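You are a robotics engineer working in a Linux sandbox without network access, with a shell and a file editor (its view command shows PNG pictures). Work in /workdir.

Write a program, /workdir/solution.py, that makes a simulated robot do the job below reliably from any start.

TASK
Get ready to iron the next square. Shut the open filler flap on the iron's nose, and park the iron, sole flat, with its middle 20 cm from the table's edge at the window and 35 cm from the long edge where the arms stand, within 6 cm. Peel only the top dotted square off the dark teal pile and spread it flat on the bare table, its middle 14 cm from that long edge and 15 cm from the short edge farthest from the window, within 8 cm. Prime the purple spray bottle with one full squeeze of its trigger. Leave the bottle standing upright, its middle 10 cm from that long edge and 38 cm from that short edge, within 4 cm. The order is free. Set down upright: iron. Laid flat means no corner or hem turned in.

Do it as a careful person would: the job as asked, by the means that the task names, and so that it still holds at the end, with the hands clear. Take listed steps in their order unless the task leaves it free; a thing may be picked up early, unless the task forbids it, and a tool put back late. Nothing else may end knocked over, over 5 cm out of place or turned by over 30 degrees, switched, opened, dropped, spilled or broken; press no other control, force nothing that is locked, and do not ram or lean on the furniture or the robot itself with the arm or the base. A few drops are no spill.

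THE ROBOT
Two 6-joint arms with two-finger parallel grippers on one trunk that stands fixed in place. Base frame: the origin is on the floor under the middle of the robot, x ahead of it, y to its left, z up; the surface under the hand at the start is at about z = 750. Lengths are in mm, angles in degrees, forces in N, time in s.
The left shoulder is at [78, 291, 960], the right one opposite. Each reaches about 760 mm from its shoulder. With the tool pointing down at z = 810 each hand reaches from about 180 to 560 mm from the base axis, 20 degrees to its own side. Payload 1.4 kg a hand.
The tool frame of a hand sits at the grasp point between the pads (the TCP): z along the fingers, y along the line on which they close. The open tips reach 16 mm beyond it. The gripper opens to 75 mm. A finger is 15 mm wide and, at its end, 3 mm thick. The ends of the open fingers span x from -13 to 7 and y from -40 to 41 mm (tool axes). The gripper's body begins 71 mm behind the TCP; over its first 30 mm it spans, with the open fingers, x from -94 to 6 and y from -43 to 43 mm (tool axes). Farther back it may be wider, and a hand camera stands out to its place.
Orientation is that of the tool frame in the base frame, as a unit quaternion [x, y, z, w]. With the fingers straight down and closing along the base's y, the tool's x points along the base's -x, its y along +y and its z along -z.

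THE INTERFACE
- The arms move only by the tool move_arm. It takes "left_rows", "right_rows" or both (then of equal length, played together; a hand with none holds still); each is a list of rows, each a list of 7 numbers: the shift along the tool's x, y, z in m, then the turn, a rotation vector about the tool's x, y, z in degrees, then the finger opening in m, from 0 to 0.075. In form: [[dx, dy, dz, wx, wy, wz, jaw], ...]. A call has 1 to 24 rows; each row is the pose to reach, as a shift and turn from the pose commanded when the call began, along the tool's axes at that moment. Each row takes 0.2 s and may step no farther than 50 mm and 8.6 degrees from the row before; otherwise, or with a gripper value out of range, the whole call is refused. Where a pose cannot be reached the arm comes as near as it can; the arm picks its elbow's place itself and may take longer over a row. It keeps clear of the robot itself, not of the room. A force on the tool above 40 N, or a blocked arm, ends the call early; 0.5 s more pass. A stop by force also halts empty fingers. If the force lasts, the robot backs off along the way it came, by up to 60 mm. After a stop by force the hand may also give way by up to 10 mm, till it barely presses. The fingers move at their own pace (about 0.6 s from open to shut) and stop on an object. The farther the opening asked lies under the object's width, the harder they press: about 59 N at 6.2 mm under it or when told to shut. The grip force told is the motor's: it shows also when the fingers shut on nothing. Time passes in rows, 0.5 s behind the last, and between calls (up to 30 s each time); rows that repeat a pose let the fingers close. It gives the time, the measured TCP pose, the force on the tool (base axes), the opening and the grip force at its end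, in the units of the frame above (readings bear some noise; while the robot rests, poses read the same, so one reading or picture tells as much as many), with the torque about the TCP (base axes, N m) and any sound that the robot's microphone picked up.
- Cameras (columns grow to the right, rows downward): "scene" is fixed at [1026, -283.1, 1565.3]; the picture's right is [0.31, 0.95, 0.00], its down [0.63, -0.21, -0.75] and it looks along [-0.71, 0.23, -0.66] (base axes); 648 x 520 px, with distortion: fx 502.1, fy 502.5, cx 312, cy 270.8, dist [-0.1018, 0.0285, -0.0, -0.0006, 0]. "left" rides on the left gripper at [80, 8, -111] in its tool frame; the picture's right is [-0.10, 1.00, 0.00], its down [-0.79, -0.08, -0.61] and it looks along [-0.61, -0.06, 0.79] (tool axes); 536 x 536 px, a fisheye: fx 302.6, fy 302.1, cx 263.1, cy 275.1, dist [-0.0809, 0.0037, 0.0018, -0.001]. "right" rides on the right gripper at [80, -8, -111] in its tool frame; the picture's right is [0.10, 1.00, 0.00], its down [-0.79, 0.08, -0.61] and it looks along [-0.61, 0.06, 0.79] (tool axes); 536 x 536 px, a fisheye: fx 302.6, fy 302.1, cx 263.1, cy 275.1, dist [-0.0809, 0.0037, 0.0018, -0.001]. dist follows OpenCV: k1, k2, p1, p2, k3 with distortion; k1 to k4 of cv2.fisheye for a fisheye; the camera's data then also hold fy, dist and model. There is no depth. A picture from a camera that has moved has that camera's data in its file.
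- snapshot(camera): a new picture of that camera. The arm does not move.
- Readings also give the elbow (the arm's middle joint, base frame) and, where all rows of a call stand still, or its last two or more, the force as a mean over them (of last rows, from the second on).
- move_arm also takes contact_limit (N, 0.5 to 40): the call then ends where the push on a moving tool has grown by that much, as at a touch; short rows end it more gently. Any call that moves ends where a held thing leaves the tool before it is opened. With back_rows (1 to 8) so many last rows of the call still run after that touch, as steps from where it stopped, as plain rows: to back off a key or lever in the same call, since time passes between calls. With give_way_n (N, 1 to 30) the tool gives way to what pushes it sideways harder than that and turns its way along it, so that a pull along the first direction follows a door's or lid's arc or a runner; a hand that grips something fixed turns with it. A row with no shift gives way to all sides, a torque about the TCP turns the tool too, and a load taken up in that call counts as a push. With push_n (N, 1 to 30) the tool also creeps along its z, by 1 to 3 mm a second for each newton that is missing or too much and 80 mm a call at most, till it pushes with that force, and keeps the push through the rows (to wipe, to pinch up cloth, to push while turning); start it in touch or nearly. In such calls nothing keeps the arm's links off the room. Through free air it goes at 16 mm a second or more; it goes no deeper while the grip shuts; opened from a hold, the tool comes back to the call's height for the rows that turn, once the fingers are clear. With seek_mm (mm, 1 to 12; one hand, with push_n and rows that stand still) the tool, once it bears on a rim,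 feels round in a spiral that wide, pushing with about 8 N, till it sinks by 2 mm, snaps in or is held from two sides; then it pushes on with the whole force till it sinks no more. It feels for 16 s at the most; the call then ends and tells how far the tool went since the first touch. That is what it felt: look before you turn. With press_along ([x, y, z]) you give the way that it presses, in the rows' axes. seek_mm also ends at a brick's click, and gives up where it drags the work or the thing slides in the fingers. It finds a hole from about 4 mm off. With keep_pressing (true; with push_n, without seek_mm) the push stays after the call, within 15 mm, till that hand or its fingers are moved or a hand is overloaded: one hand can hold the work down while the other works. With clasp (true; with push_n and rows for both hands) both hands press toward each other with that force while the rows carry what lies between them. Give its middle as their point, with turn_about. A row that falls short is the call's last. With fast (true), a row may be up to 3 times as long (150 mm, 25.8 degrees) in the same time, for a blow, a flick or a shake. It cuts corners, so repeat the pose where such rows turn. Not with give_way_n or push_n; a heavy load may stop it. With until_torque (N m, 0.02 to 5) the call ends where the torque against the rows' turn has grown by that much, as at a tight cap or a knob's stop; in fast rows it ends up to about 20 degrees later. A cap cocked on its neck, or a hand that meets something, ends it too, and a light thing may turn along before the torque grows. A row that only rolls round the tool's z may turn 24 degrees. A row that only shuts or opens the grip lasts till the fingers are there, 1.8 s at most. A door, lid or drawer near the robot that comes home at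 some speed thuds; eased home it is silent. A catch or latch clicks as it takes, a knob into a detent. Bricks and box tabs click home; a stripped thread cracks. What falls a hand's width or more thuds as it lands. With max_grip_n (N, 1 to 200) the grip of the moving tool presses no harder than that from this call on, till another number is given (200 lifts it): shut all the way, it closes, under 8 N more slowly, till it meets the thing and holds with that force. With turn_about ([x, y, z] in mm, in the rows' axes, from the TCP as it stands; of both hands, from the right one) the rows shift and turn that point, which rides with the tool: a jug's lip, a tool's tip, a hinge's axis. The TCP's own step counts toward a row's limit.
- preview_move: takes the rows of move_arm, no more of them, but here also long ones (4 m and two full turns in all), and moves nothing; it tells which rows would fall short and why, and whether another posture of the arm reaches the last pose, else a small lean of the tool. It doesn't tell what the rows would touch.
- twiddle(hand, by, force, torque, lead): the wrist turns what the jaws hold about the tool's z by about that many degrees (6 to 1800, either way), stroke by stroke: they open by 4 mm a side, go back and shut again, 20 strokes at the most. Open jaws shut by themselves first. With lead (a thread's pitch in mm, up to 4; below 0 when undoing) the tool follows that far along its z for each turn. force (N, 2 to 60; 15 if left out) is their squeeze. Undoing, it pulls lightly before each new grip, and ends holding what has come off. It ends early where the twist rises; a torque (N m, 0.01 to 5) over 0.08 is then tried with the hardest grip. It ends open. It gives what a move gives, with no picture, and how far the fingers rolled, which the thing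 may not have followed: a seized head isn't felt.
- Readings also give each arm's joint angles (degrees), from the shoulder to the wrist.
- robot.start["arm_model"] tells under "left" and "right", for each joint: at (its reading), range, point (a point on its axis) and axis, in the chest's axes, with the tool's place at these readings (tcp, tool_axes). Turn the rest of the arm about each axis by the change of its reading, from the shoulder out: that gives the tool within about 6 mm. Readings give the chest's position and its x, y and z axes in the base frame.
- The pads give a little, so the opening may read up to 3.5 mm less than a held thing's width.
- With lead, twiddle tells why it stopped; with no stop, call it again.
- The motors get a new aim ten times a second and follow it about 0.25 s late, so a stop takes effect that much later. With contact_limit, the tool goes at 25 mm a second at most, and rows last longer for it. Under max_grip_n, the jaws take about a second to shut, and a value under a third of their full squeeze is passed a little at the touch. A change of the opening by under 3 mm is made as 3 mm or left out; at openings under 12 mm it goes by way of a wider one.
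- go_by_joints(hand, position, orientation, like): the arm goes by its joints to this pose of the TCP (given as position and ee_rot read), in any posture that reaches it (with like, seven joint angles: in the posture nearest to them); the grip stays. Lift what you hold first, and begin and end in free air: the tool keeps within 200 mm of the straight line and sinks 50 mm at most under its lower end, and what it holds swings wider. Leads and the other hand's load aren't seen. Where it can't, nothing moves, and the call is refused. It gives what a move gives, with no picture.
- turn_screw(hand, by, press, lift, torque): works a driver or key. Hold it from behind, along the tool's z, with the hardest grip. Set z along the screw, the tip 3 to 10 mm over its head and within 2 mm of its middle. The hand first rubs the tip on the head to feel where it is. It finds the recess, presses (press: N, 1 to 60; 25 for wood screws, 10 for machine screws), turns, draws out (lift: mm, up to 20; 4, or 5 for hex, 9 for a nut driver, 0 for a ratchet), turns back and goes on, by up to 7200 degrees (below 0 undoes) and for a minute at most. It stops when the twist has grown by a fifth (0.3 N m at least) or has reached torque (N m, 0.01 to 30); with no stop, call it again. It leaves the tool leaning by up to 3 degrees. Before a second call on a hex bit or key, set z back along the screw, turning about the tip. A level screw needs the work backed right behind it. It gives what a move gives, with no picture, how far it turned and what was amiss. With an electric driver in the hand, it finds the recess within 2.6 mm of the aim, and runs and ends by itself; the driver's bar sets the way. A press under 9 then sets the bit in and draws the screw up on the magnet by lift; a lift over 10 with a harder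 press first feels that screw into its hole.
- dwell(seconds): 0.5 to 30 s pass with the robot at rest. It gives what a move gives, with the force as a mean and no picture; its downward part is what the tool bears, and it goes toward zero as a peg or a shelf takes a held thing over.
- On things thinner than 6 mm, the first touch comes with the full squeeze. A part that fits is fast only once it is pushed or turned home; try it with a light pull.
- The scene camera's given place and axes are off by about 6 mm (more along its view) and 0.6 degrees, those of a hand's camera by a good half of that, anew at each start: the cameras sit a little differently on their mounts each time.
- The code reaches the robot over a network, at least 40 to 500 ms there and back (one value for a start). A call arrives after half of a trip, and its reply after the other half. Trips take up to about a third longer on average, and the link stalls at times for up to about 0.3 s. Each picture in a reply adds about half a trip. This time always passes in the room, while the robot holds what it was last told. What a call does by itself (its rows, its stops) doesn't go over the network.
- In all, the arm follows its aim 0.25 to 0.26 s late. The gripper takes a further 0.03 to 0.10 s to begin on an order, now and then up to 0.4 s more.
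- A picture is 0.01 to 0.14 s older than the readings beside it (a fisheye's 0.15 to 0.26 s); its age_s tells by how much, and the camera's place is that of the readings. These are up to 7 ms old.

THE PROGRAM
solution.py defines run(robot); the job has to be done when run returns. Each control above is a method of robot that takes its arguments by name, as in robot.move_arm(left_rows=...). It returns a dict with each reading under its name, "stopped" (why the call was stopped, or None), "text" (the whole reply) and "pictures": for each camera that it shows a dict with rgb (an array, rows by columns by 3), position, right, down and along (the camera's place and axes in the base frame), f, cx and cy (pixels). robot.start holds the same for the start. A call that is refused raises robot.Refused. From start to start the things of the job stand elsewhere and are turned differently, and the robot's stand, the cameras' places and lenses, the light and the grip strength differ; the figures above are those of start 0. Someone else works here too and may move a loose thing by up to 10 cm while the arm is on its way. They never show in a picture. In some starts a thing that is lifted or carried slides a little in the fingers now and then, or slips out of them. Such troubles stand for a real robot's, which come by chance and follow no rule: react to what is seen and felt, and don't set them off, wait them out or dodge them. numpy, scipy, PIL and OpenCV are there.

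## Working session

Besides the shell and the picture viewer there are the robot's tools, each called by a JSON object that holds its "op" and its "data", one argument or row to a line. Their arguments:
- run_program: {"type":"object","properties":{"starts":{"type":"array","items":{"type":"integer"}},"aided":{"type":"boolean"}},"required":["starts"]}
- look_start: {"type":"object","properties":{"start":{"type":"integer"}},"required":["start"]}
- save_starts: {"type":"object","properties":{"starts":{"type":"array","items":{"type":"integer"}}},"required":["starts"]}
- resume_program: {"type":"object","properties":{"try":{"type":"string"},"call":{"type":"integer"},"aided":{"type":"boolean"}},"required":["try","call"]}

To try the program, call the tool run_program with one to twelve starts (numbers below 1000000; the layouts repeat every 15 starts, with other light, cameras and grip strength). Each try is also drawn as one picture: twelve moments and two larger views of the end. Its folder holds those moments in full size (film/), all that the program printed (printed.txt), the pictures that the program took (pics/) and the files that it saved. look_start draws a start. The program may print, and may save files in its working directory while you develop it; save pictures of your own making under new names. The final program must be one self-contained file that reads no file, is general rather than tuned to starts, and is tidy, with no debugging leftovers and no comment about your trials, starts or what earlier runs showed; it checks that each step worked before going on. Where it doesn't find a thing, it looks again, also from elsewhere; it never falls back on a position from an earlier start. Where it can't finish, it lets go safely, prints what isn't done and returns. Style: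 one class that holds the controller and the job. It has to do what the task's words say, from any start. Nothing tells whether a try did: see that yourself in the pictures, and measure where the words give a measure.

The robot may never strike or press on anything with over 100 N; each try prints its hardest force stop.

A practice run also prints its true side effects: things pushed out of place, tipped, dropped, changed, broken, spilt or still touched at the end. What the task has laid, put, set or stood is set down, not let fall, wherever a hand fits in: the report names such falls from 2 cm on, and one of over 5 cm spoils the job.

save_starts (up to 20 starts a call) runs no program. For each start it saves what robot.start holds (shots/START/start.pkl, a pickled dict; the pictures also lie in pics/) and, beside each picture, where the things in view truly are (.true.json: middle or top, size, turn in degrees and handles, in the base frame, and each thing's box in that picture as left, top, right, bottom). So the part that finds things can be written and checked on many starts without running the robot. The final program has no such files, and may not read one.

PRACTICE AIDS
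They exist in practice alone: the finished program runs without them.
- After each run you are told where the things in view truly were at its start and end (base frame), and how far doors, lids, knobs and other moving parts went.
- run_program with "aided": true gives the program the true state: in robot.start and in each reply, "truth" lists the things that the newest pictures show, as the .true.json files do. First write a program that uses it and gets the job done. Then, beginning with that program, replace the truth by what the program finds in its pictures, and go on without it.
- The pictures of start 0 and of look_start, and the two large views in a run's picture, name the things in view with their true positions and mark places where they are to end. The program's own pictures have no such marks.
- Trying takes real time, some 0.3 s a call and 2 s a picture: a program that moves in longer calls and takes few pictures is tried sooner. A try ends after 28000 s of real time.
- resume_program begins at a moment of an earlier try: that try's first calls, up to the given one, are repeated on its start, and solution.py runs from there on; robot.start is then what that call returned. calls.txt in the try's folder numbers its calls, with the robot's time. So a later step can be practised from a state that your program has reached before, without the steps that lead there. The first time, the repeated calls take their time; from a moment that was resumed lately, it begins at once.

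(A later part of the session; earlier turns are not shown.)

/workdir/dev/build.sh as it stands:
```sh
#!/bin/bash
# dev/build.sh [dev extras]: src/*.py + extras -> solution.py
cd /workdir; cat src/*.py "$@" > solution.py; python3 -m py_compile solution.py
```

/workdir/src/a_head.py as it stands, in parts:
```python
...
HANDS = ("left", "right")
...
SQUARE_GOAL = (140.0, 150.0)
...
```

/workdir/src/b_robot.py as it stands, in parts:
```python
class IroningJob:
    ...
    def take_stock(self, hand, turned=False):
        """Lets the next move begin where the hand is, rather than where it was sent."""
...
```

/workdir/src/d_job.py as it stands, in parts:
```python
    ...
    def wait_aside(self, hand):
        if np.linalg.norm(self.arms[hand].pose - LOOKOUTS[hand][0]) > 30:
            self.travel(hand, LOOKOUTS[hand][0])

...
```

```bash
cd /workdir && cat src/d_job.py; cat dev/spy.py dev/x3.py dev/brief.py dev/t7.py
```

```text
    # ------------------------------------------------------------ getting about

    def travel(self, hand, pose, clear=1015.0):
        """Goes to a pose, crossing the table no lower than a clear height."""
        ends = (self.arms[hand].pose, pose)
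        way = [self.within_reach(hand, np.r_[end[:2], clear, end[3], max(end[4], 25)])
               for end in ends if end[2] < clear - 10]
        self.go(hand, *way, pose, rest=2)

    def within_reach(self, hand, pose):
        """The pose, drawn toward the shoulder as far as the arm needs."""
        inward = self.arms[hand].points[0] - pose[:3]
        nearer = (pose + by * np.r_[unit(inward[:2]), 0, 0, 0] for by in range(0, 200, 15))
        return next((near for near in nearer if self.reaches(hand, near)), pose)

    def wait_aside(self, hand):
        if np.linalg.norm(self.arms[hand].pose - LOOKOUTS[hand][0]) > 30:
            self.travel(hand, LOOKOUTS[hand][0])

    def first_in_reach(self, hand, ways):
        """The first of these lists of poses that the arm can go through."""
        for way in ways:
            if self.reaches(hand, *way):
                return way
        raise RuntimeError(f"out of the {hand} hand's reach")

    def survey(self):
        first = [self.picture(hand) for hand in HANDS]
        views = []
        for hand in HANDS:
            self.go(hand, raised(self.arms[hand].pose, 30) + [0, 0, 0, 0, 12])
            for pose in LOOKOUTS[hand][::-1]:
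                self.go(hand, pose, rest=2)
                views.append(self.picture(hand))
        self.make_map(self.picture("scene"), views + first)
        for hand in HANDS:
            self.take_stock(hand)
        return True

    def locate(self, thing, hand):
        """Looks for a thing from where the hand is, then from elsewhere; returns whether it was
        where it was last seen."""
        find, before = getattr(self, "find_" + thing), getattr(self, thing)
        pose = find([self.look(hand), self.look("scene")])
        for lookout in LOOKOUTS[hand]:
            if pose is None:
                self.travel(hand, lookout)
                pose, before = find([self.look(hand), self.look("scene")]), None
        if pose is None:
            raise RuntimeError(f"the {thing} is not to be seen")
        setattr(self, thing, pose)
        return before is not None and apart(pose, before) < 15 and abs(wrap(pose[3] - before[3])) < 10

    def close_in(self, thing, hand, plan, clear):
        """Hovers at the first pose of a plan till a look from there finds the thing unmoved;
        returns the plan for where it stands."""
        if getattr(self, thing) is None:
            self.locate(thing, hand)
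        for _ in range(4):
            self.travel(hand, plan()[0], clear)
            if self.locate(thing, hand):
                return plan()
        raise RuntimeError(f"the {thing} does not stay put")

    def carry(self, hand, widths, hover, grasp, *way):
        """Grasps a thing, carries it low along a way, sets it down at its end and lets go. Where
        the way is cut short, the thing is set down there."""
        def holding():
            return widths[0] < self.width(hand) < widths[1]

        *way, down, off = way
        self.go(hand, hover, within=3)
        self.go(hand, grasp, speed=60, within=2)
        self.grip(hand, 0)
        stops = [way[0]] * 2 + [stop for one, other in zip(way, way[1:]) for stop in
                                np.linspace(one, other, 2 + int(apart(one, other) / 90))[1:]] + [way[-1]]
        sag = np.zeros(5)
        for stop in stops:
            if not (holding() and self.move(hand, stop + sag, speed=70)):
                self.take_stock(hand)
                down = np.r_[self.arms[hand].pose[:2], grasp[2], self.arms[hand].pose[3:]]
                off = drawn_back(down, 75)
                break
            sag = self.arms[hand].pose - self.true_pose(hand)
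        if holding():
            self.move(hand, raised(down, -8), speed=40)
        self.grip(hand, OPEN)
        self.go(hand, off, speed=80)

    # ------------------------------------------------------------ the iron

    def flap_plan(self):
        spot = flap_point(0, 45)
        return self.first_in_reach("right", (
            [tip_at(placed(self.iron, spot + [0, 0, height]), self.iron[3], pitch) for height in (104, 24, 8)]
            for pitch in range(0, 41, 5)))

    def shut_flap(self):
        """Folds the flap down with the fingertips and presses it till its catch clicks: as steeply
        as they can without sliding off, since the iron slides back easily."""
        if not self.flap_shut:
            hover, level, touch = self.close_in("iron", "right", self.flap_plan, 940)
            clicks = self.clicks
            self.go("right", hover, jaw=9, within=4)
            self.go("right", level, speed=60, within=2.5)
            touch = touch + self.arms["right"].pose - level
            give = self.give("right", about_z(self.iron[3]) @ [-0.4, 0, -1])
            self.move("right", touch, speed=40)
            for force in range(5, 24, 3):
                if self.clicks == clicks and self.true_pose("right")[2] > touch[2] - 22:
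                    self.move("right", touch + force * give, speed=30, rest=2)
            self.flap_shut = self.clicks > clicks
            self.move("right", touch, speed=80)
            self.go("right", hover, speed=100)
            self.grip("right", OPEN)
        return self.flap_shut

    def iron_plan(self):
        parked = np.r_[self.goal(IRON_GOAL)[:2], self.iron[2], self.table[3]]
        corner = np.r_[min(self.iron[0], parked[0] - 60), parked[1:]]
        stops = [(self.iron, 75), (self.iron, 0), (self.iron, 20), (corner, 20), (parked, 20), (parked, 0),
                 (parked, 75)]
        return self.first_in_reach("right", (
            [np.r_[placed(iron, HANDLE + [0, 0, lift]), iron[3], pitch] for iron, lift in stops]
            for pitch in range(10, 41, 5)))

    def iron_parked(self):
        return self.iron is not None and apart(self.iron, self.goal(IRON_GOAL)) < 32

    def park_iron(self):
        if not self.iron_parked():
            self.carry("right", (24, 44), *self.close_in("iron", "right", self.iron_plan, 940))
            self.locate("iron", "right")
        return self.iron_parked()

    # ------------------------------------------------------------ the bottle

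    def bottle_plan(self):
        def ways():
            for pitch in (10, 20, 30, 40):
                for heading in sorted((wrap(self.bottle[3] + 35 + turn) - 35 for turn in (0, 180)), key=abs):
                    nozzle = self.table[3] - 8 + wrap(self.bottle[3] - heading)
                    stood = np.r_[placed(np.r_[self.goal(BOTTLE_GOAL), nozzle], -BOTTLE_MIDDLE), nozzle]
                    grasp = np.r_[placed(self.bottle, BOTTLE_HEAD), heading, pitch]
                    down = np.r_[placed(stood, BOTTLE_HEAD), self.table[3] - 8, pitch]
                    yield [raised(grasp, 60), grasp, raised(grasp, 14), raised(down, 14), down, raised(down, 60)]
        return self.first_in_reach("left", ways())

    def bottle_placed(self):
        """Whether the bottle stands at its place, side on to the right hand."""
        return (self.bottle is not None and abs(wrap(self.bottle[3] - self.table[3] + 8, 180)) < 20
                and apart(placed(self.bottle, BOTTLE_MIDDLE), self.goal(BOTTLE_GOAL)) < 21)

    def place_bottle(self):
        if not self.bottle_placed():
            self.carry("left", (18, 30), *self.close_in("bottle", "left", self.bottle_plan, 1015))
            self.locate("bottle", "left")
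        return self.bottle_placed()

    def squeeze_plan(self):
        if self.iron is None or apart(self.iron, self.bottle) < 450 or not self.bottle_placed():
            raise RuntimeError("there is no clear way to the trigger")
        heading = wrap(self.bottle[3] + 20, 180) + 70
        squeezes = [drawn_back(np.r_[placed(self.bottle, TRIGGER_GAP), heading, pitch], 2) for pitch in (85, 78)]
        return self.first_in_reach("right", (
            [np.r_[drawn_back(pose, 100)[:2], 950, heading, 45], drawn_back(pose, 45), pose] for pose in squeezes))

    def prime_bottle(self):
        """Squeezes the trigger against the collar, from the side, while the bottle stands."""
        if not self.primed:
            view, before, squeeze = self.close_in("bottle", "right", self.squeeze_plan, 960)
            clicks = self.clicks
            self.go("right", drawn_back(before, 30), before, within=2)
            self.go("right", squeeze, speed=40, within=2)
            width = self.grip("right", 0)
            self.primed = self.clicks > clicks and width > 40
            self.grip("right", OPEN)
            self.go("right", drawn_back(before, 30), speed=60)
            self.go("right", view)
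        return self.primed

    # ------------------------------------------------------------ the square

    def corner_gaps(self):
        """How far the cloth stays from each corner that it would have if it lay flat."""
        cells = GRID[self.cloths[0]][:, :2]
        corners = placed(self.square, CORNERS * (SQUARE_HALF - 10))[:, :2]
        return np.linalg.norm(cells - corners[:, None], axis=-1).min(1)

    def square_placed(self):
        return len(self.cloths) > 1 and apart(self.square, self.goal(SQUARE_GOAL)) < 50

    def square_spread(self):
        area, pile = self.cloths[0].sum(), max(cells.sum() for cells in self.cloths)
        return self.square_placed() and area > 0.75 * pile and self.corner_gaps().max() < 22

    def square_plan(self, aside=0.0):
        """Pinches near the corner that leads the way to the goal, or that is drawn in, and trails
        the square low, so that the table pulls it flat. The cloth runs a little ahead of the hand."""
        if self.square_placed():
            gaps = self.corner_gaps()
            corner, gap = CORNERS[np.argmax(gaps)], gaps.max()
            shift = gap * unit(about_z(self.square[3]) @ corner)
            spot = placed(self.square, corner * (SQUARE_HALF - PINCH_INSET)) - shift
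        else:
            shift = self.goal(np.add(SQUARE_GOAL, (10, -18))) - self.square[:3]
            corner = np.where(shift @ about_z(self.square[3]) > 0, 1, -1)
            shift *= max(0.5, 1 - 25 / np.linalg.norm(shift))
            spot = placed(self.square, corner * (SQUARE_HALF - PINCH_INSET - [aside, 0, 0]))
        step = shift * min(25 / np.linalg.norm(shift), 0.2)
        stops = [(spot + [0, 70, 0], 110), (spot, 50), (spot, 14), (spot + step, 30),
                 (spot + shift - 3 * step, 24), (spot + shift - step, 8), (spot + shift, 4)]
        way = self.first_in_reach("left", (
            [tip_at(point + [0, 0, height], self.table[3] - 20, pitch) for point, height in stops]
            for pitch in sorted(range(-20, 31, 5), key=abs)))
        return way + [corner[1]]

    def pinch(self, touch, jaw):
        """Gathers the cloth, on the pile under a light touch; returns whether one layer is held."""
        on_pile = len(self.cloths) == 1 and self.cloths[0].sum() * CELL ** 2 < 1.35 * SQUARE_AREA
        push = 3 if on_pile else 9
        self.go("left", touch, jaw=jaw, speed=80, within=3)
        self.move("left", rest=8, push_n=push)
        self.move("left", jaw=0, rest=6, push_n=push)
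        held = self.reading["left_grasp_force"] > 6 and 0.4 < self.width("left") < (2.3 if on_pile else 8)
        if not held:
            self.grip("left", jaw)
        self.back_off("left", raised(touch, 22))
        return held

    def smooth_out(self, side):
        """Opens the pinch on the table: one finger holds the cloth, the other strokes its pleat
        out toward the hem at that side."""
        self.move("left", rest=4, push_n=2)
        self.take_stock("left")
        arm, jaws = self.arms["left"], [10, 20, 30, 40, 50, 50]
        outward = np.r_[side * tool_axes(arm.pose)[:, 1], 0, 0]
        arm.jaw = jaws[-1]
        self.send("left", [self.as_read("left", arm.pose + outward * jaw / 2, self.joints("left"))
                           for jaw in jaws], jaws, push_n=2)
        self.back_off("left", raised(self.true_pose("left"), 45))

    def spread_square(self):
        self.wait_aside("left")
        self.locate("square", "left")
        for aside, jaw in ((0, 30), (-12, 34), (10, 26), (-6, 40), (5, 32), (0, 22)):
            if self.square_spread():
                break
            plan = partial(self.square_plan, aside)
            _, hover, touch, *way, low, last, side = self.close_in("square", "left", plan, 870)
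            self.go("left", hover, jaw=jaw)
            if self.pinch(touch, jaw):
                for pose in way:
                    self.go("left", pose, speed=100, within=5)
                self.go("left", low, speed=60, within=4)
                self.move("left", self.arms["left"].pose + last - low, speed=40)
                self.smooth_out(side)
                self.wait_aside("left")
                self.locate("square", "left")
        return self.square_spread()

    # ------------------------------------------------------------ the job

    def let_go(self, hand):
        """Opens the fingers and draws them back from whatever they are at."""
        self.take_stock(hand)
        self.grip(hand, OPEN)
        if self.arms[hand].pose[2] < 1000:
            self.move(hand, drawn_back(self.arms[hand].pose, 70), speed=80)
            self.take_stock(hand)

    def attempt(self, hand, step, tries=3):
        """Repeats a step, with the other hand out of the way, till it is seen to have worked."""
        for _ in range(tries):
            try:
                for other in set(HANDS) - {hand}:
                    self.wait_aside(other)
                if step():
                    return True
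            except (RuntimeError, self.robot.Refused) as trouble:
                print(f"{step.__name__}: {trouble}")
                for either in HANDS:
                    self.let_go(either)
        return False

    def look_round(self):
        """Takes the hands away and looks where the iron and the bottle stand now."""
        for hand, thing in (("right", "iron"), ("left", "bottle")):
            self.wait_aside(hand)
        for hand, thing in (("right", "iron"), ("left", "bottle")):
            self.locate(thing, hand)
        return True

    def run(self):
        try:
            self.survey()
        except (RuntimeError, self.robot.Refused) as trouble:
            print(f"Nothing is done, as the table could not be looked over: {trouble}")
            return
        for _ in range(3):
            self.attempt("left", self.place_bottle)
            self.attempt("right", self.shut_flap)
            self.attempt("right", self.park_iron)
            self.attempt("right", self.prime_bottle)
            spread = self.attempt("left", self.spread_square, tries=1)
            self.attempt("left", self.look_round)
            done = {"shut the flap": self.flap_shut, "park the iron": self.iron_parked(),
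                    "prime the bottle": self.primed, "place the bottle": self.bottle_placed(),
                    "spread the square": spread}
            if all(done.values()):
                return
        print("Not done:", ", ".join(step for step in done if not done[step]))


def run(robot):
    IroningJob(robot).run()

# ---------------- dev only
import pickle, time, traceback
np.set_printoptions(precision=1, suppress=True, linewidth=220)
class Spy:
    def __init__(s, robot):
        s.r=robot; s.start=robot.start; s.Refused=robot.Refused; s.log=[('start',{},dict(robot.start))]; s.f=open('notes.txt','w'); s.truth={}; s.n=0; s.job=None; s.keep(robot.start)
    def note(s,*a):
        print(*a,file=s.f); s.f.flush()
    def keep(s,res):
        new={}
        for t in res.get('truth') or []: new.setdefault(t['name'],[]).append(t)
        s.truth.update(new)
    def brief(s,res):
        o=[]
        for t in res.get('truth') or []:
            n=t['name']
            if n in('iron','small spray bottle'): o.append(f"{n[-6:]} {[int(x) for x in t['centre']]} h{int(wrap(t['yaw']+180))} tilt{t['tilt']}")
            elif 'now' in t and (abs(t['now'])>0.4 or 'flap' in n): o.append(f"{n[-7:]} {t['now']}")
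            elif n=='top dotted square': o.append(f"top {[int(x) for x in t['centre']]} z{t['top_z']} open{t['lies_open']}")
        return '; '.join(o)
    def __getattr__(s,name):
        def call(**kw):
            res=getattr(s.r,name)(**kw); s.n+=1; s.log.append((name,kw,dict(res))); s.keep(res)
            if name=='snapshot': s.note(f'#{s.n} pic',kw['camera'],s.brief(res))
            elif name in('move_arm','dwell'):
                h='left' if 'left_rows' in kw else 'right'
                extra=[l for l in res['text'].split('\n') if l and not l.startswith(('left_','right_','chest','time','truth','left joints','right joints'))]
                j=s.job; keep=j.reading; j.reading=res; tp=j.true_pose(h); j.reading=keep
                s.note(f"#{s.n} t{res['time']:.0f} {h[0]} n{len(kw.get(h+'_rows',[]))}",tp,'miss',(tp-j.arms[h].pose)[:5].round(),'F',np.round(res[h+'_force']),'w',res[h+'_grip_width'],round(res[h+'_grasp_force']),{k:v for k,v in kw.items() if 'rows' not in k and k!='press_along'} or '',' '.join(extra)[:200])
            return res
        return call
    def save(s): pickle.dump(s.log,open('log.pkl','wb'))
def traced(job,spy,names):
    for name in names:
        def wrapf(f,name=name):
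            def g(*a,**k):
                if not name.startswith('find'): spy.note('>>',name,*[x for x in a if isinstance(x,(str,int,float))])
                try: r=f(*a,**k)
                except Exception as e: spy.note('!!',name,repr(e)); raise
                spy.note('<<',name,r if not isinstance(r,list) else '',*([[int(c.sum()*9) for c in job.cloths]] if name=='find_square' else [job.corner_gaps()] if name=='square_spread' else [])); return r
            g.__name__=name
            return g
        if hasattr(job,name): setattr(job,name,wrapf(getattr(job,name)))
def dev_run(robot,body):
    spy=Spy(robot); job=IroningJob(spy); spy.job=job
    traced(job,spy,'survey find_iron find_bottle find_table shut_flap park_iron place_bottle prime_bottle spread_square pinch smooth_out square_spread look_round find_square let_go'.split())
    try: body(job,spy)
    except Exception: spy.note(traceback.format_exc())
    finally: spy.save()
def run(robot):
    dev_run(robot,lambda j,spy:j.run())
import sys,re,glob
for d in sys.argv[1:]:
    print('==',d); last={}
    for l in open(f'runs/{d}/notes.txt'):
        l=l.rstrip()
        if ' pic ' in l:
            out=[]
            for k,pat in (('iron',r'iron \[.*?tilt\d+'),('bottle',r'bottle \[.*?tilt\d+'),('top',r'top \[.*?open[\d.]+'),('flap',r'flap [-\d.]+')):
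                m=re.search(pat,l)
                if m and last.get(k)!=m.group(0): last[k]=m.group(0); out.append(m.group(0))
            if out: print('  ',l.split()[0],'; '.join(out))
        elif l.startswith(('<<','!!')): print(re.sub(r'\s+',' ',l)[:110].replace('find_',''))
        elif l.startswith('#') and (re.search(r'stop|reach|left the|slip|thud|fell',l) or 'click' in l): print('  ',re.sub(r'\s+',' ',l)[:220])
        elif not l.startswith(('#','>>')): print(l[:200])
from offline import *
import json,glob
class R0: pass
for s in [0,1,2,3,4,5,7,8,9,10,11,12,13,14]:
    th={}
    for c in ['left','right','scene']:
        for t in json.load(open(f'/workdir/shots/{s}/pics/000_{c}.true.json'))['things']: th[t['name']]=t
    r=R0(); r.start=pickle.load(open(f'/workdir/shots/{s}/start.pkl','rb')); j=IroningJob(r)
    j.iron,j.bottle,j.table=truths(th); o=[]
    for f in(j.flap_plan,j.iron_plan,j.bottle_plan,0,j.squeeze_plan):
        if not f: j.bottle=np.r_[j.goal(BOTTLE_GOAL),-8]; continue
        try: o.append(f()[1][3:].round())
        except RuntimeError as e: o.append(None)
    print(s,o,j.arms['left'].pose.round(),j.arms['right'].pose.round())
```

```bash
cd /workdir && python3 - <<'E'
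import re
p='src/d_job.py'; s=open(p).read()
s=s.replace('''        for hand in HANDS:
            self.take_stock(hand)
        return True

    def locate''','''        for hand in HANDS:
            self.take_stock(hand)

    def locate''')
s=s.replace('''        for hand, thing in (("right", "iron"), ("left", "bottle")):
            self.wait_aside(hand)
        for hand, thing in (("right", "iron"), ("left", "bottle")):
            self.locate(thing, hand)
        return True''','''        self.wait_aside("left")
        self.locate("iron", "right")
        self.locate("bottle", "left")
        return True''')
s=s.replace('np.add(SQUARE_GOAL, (10, -18))','np.add(SQUARE_GOAL, (2, -24))')
open(p,'w').write(s)
E
dev/build.sh && cd dev && python3 t7.py
```

```text
0 [array([14.,  0.]), array([14., 10.]), array([-78.,  10.]), None] [ 292.  160. 1005.   -0.   -0.] [ 264. -465. 1004.   -0.    0.]
1 [array([24.,  5.]), array([24., 20.]), array([ 9., 10.]), array([82., 85.])] [ 282.  178. 1005.   -0.    0.] [ 288. -427. 1002.   -0.    0.]
2 [array([56.,  0.]), array([56., 10.]), array([-44.,  10.]), array([82., 85.])] [ 302.  140. 1006.   -0.    0.] [ 256.  -93. 1006.    0.    0.]
3 [array([52., 10.]), array([52., 20.]), array([-43.,  10.]), array([82., 85.])] [ 310.  126. 1005.   -0.    0.] [ 270. -451. 1003.   -0.   -0.]
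4 [array([81.,  0.]), array([81., 15.]), array([22., 10.]), None] [ 298.  151. 1005.   -0.    0.] [ 264. -464. 1004.   -0.    0.]
5 [array([55.,  0.]), array([55., 10.]), array([-13.,  10.]), array([82., 85.])] [ 282.  179. 1000.   -0.   -0.] [ 274. -444. 1003.   -0.   -0.]
7 [array([25.,  0.]), array([25., 10.]), array([-7., 10.]), None] [ 280.  180. 1005.   -0.    0.] [ 278. -441. 1002.   -0.   -0.]
8 [array([24.,  0.]), array([24., 10.]), array([-32.,  10.]), None] [ 294.  161. 1005.    0.    0.] [ 309. -130. 1005.   -0.    1.]
9 [array([66.,  5.]), array([66., 10.]), array([36., 10.]), array([82., 85.])] [ 325.  225. 1005.   -0.    0.] [ 306. -298. 1005.    0.    0.]
10 [array([18.,  0.]), array([18., 10.]), array([48., 10.]), None] [ 292.  161. 1005.   -0.    0.] [ 274. -446. 1003.    0.   -0.]
11 [array([49.,  0.]), array([49., 10.]), array([-43.,  10.]), None] [ 248.  115. 1026.   -0.    0.] [ 279. -435. 1002.    0.   -0.]
12 [array([33.,  0.]), array([33., 10.]), array([ 8., 10.]), array([82., 85.])] [ 288.  166. 1005.   -0.   -0.] [ 286. -428. 1003.   -0.   -0.]
13 [array([53.,  5.]), array([53., 10.]), array([-52.,  10.]), array([82., 85.])] [ 279.  185. 1005.    0.    0.] [ 275. -446. 1028.   -0.   -0.]
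14 [array([73.,  5.]), array([73., 10.]), array([-4., 10.]), array([82., 85.])] [ 299.  149. 1005.   -0.    0.] [ 281. -437. 1003.   -0.    0.]
```

```bash
cd /workdir && sed -i 's/np.add(SQUARE_GOAL, (2, -24))/np.add(SQUARE_GOAL, (7, -24))/' src/d_job.py && dev/build.sh dev/spy.py dev/x3.py
```

```text
(no output)
```

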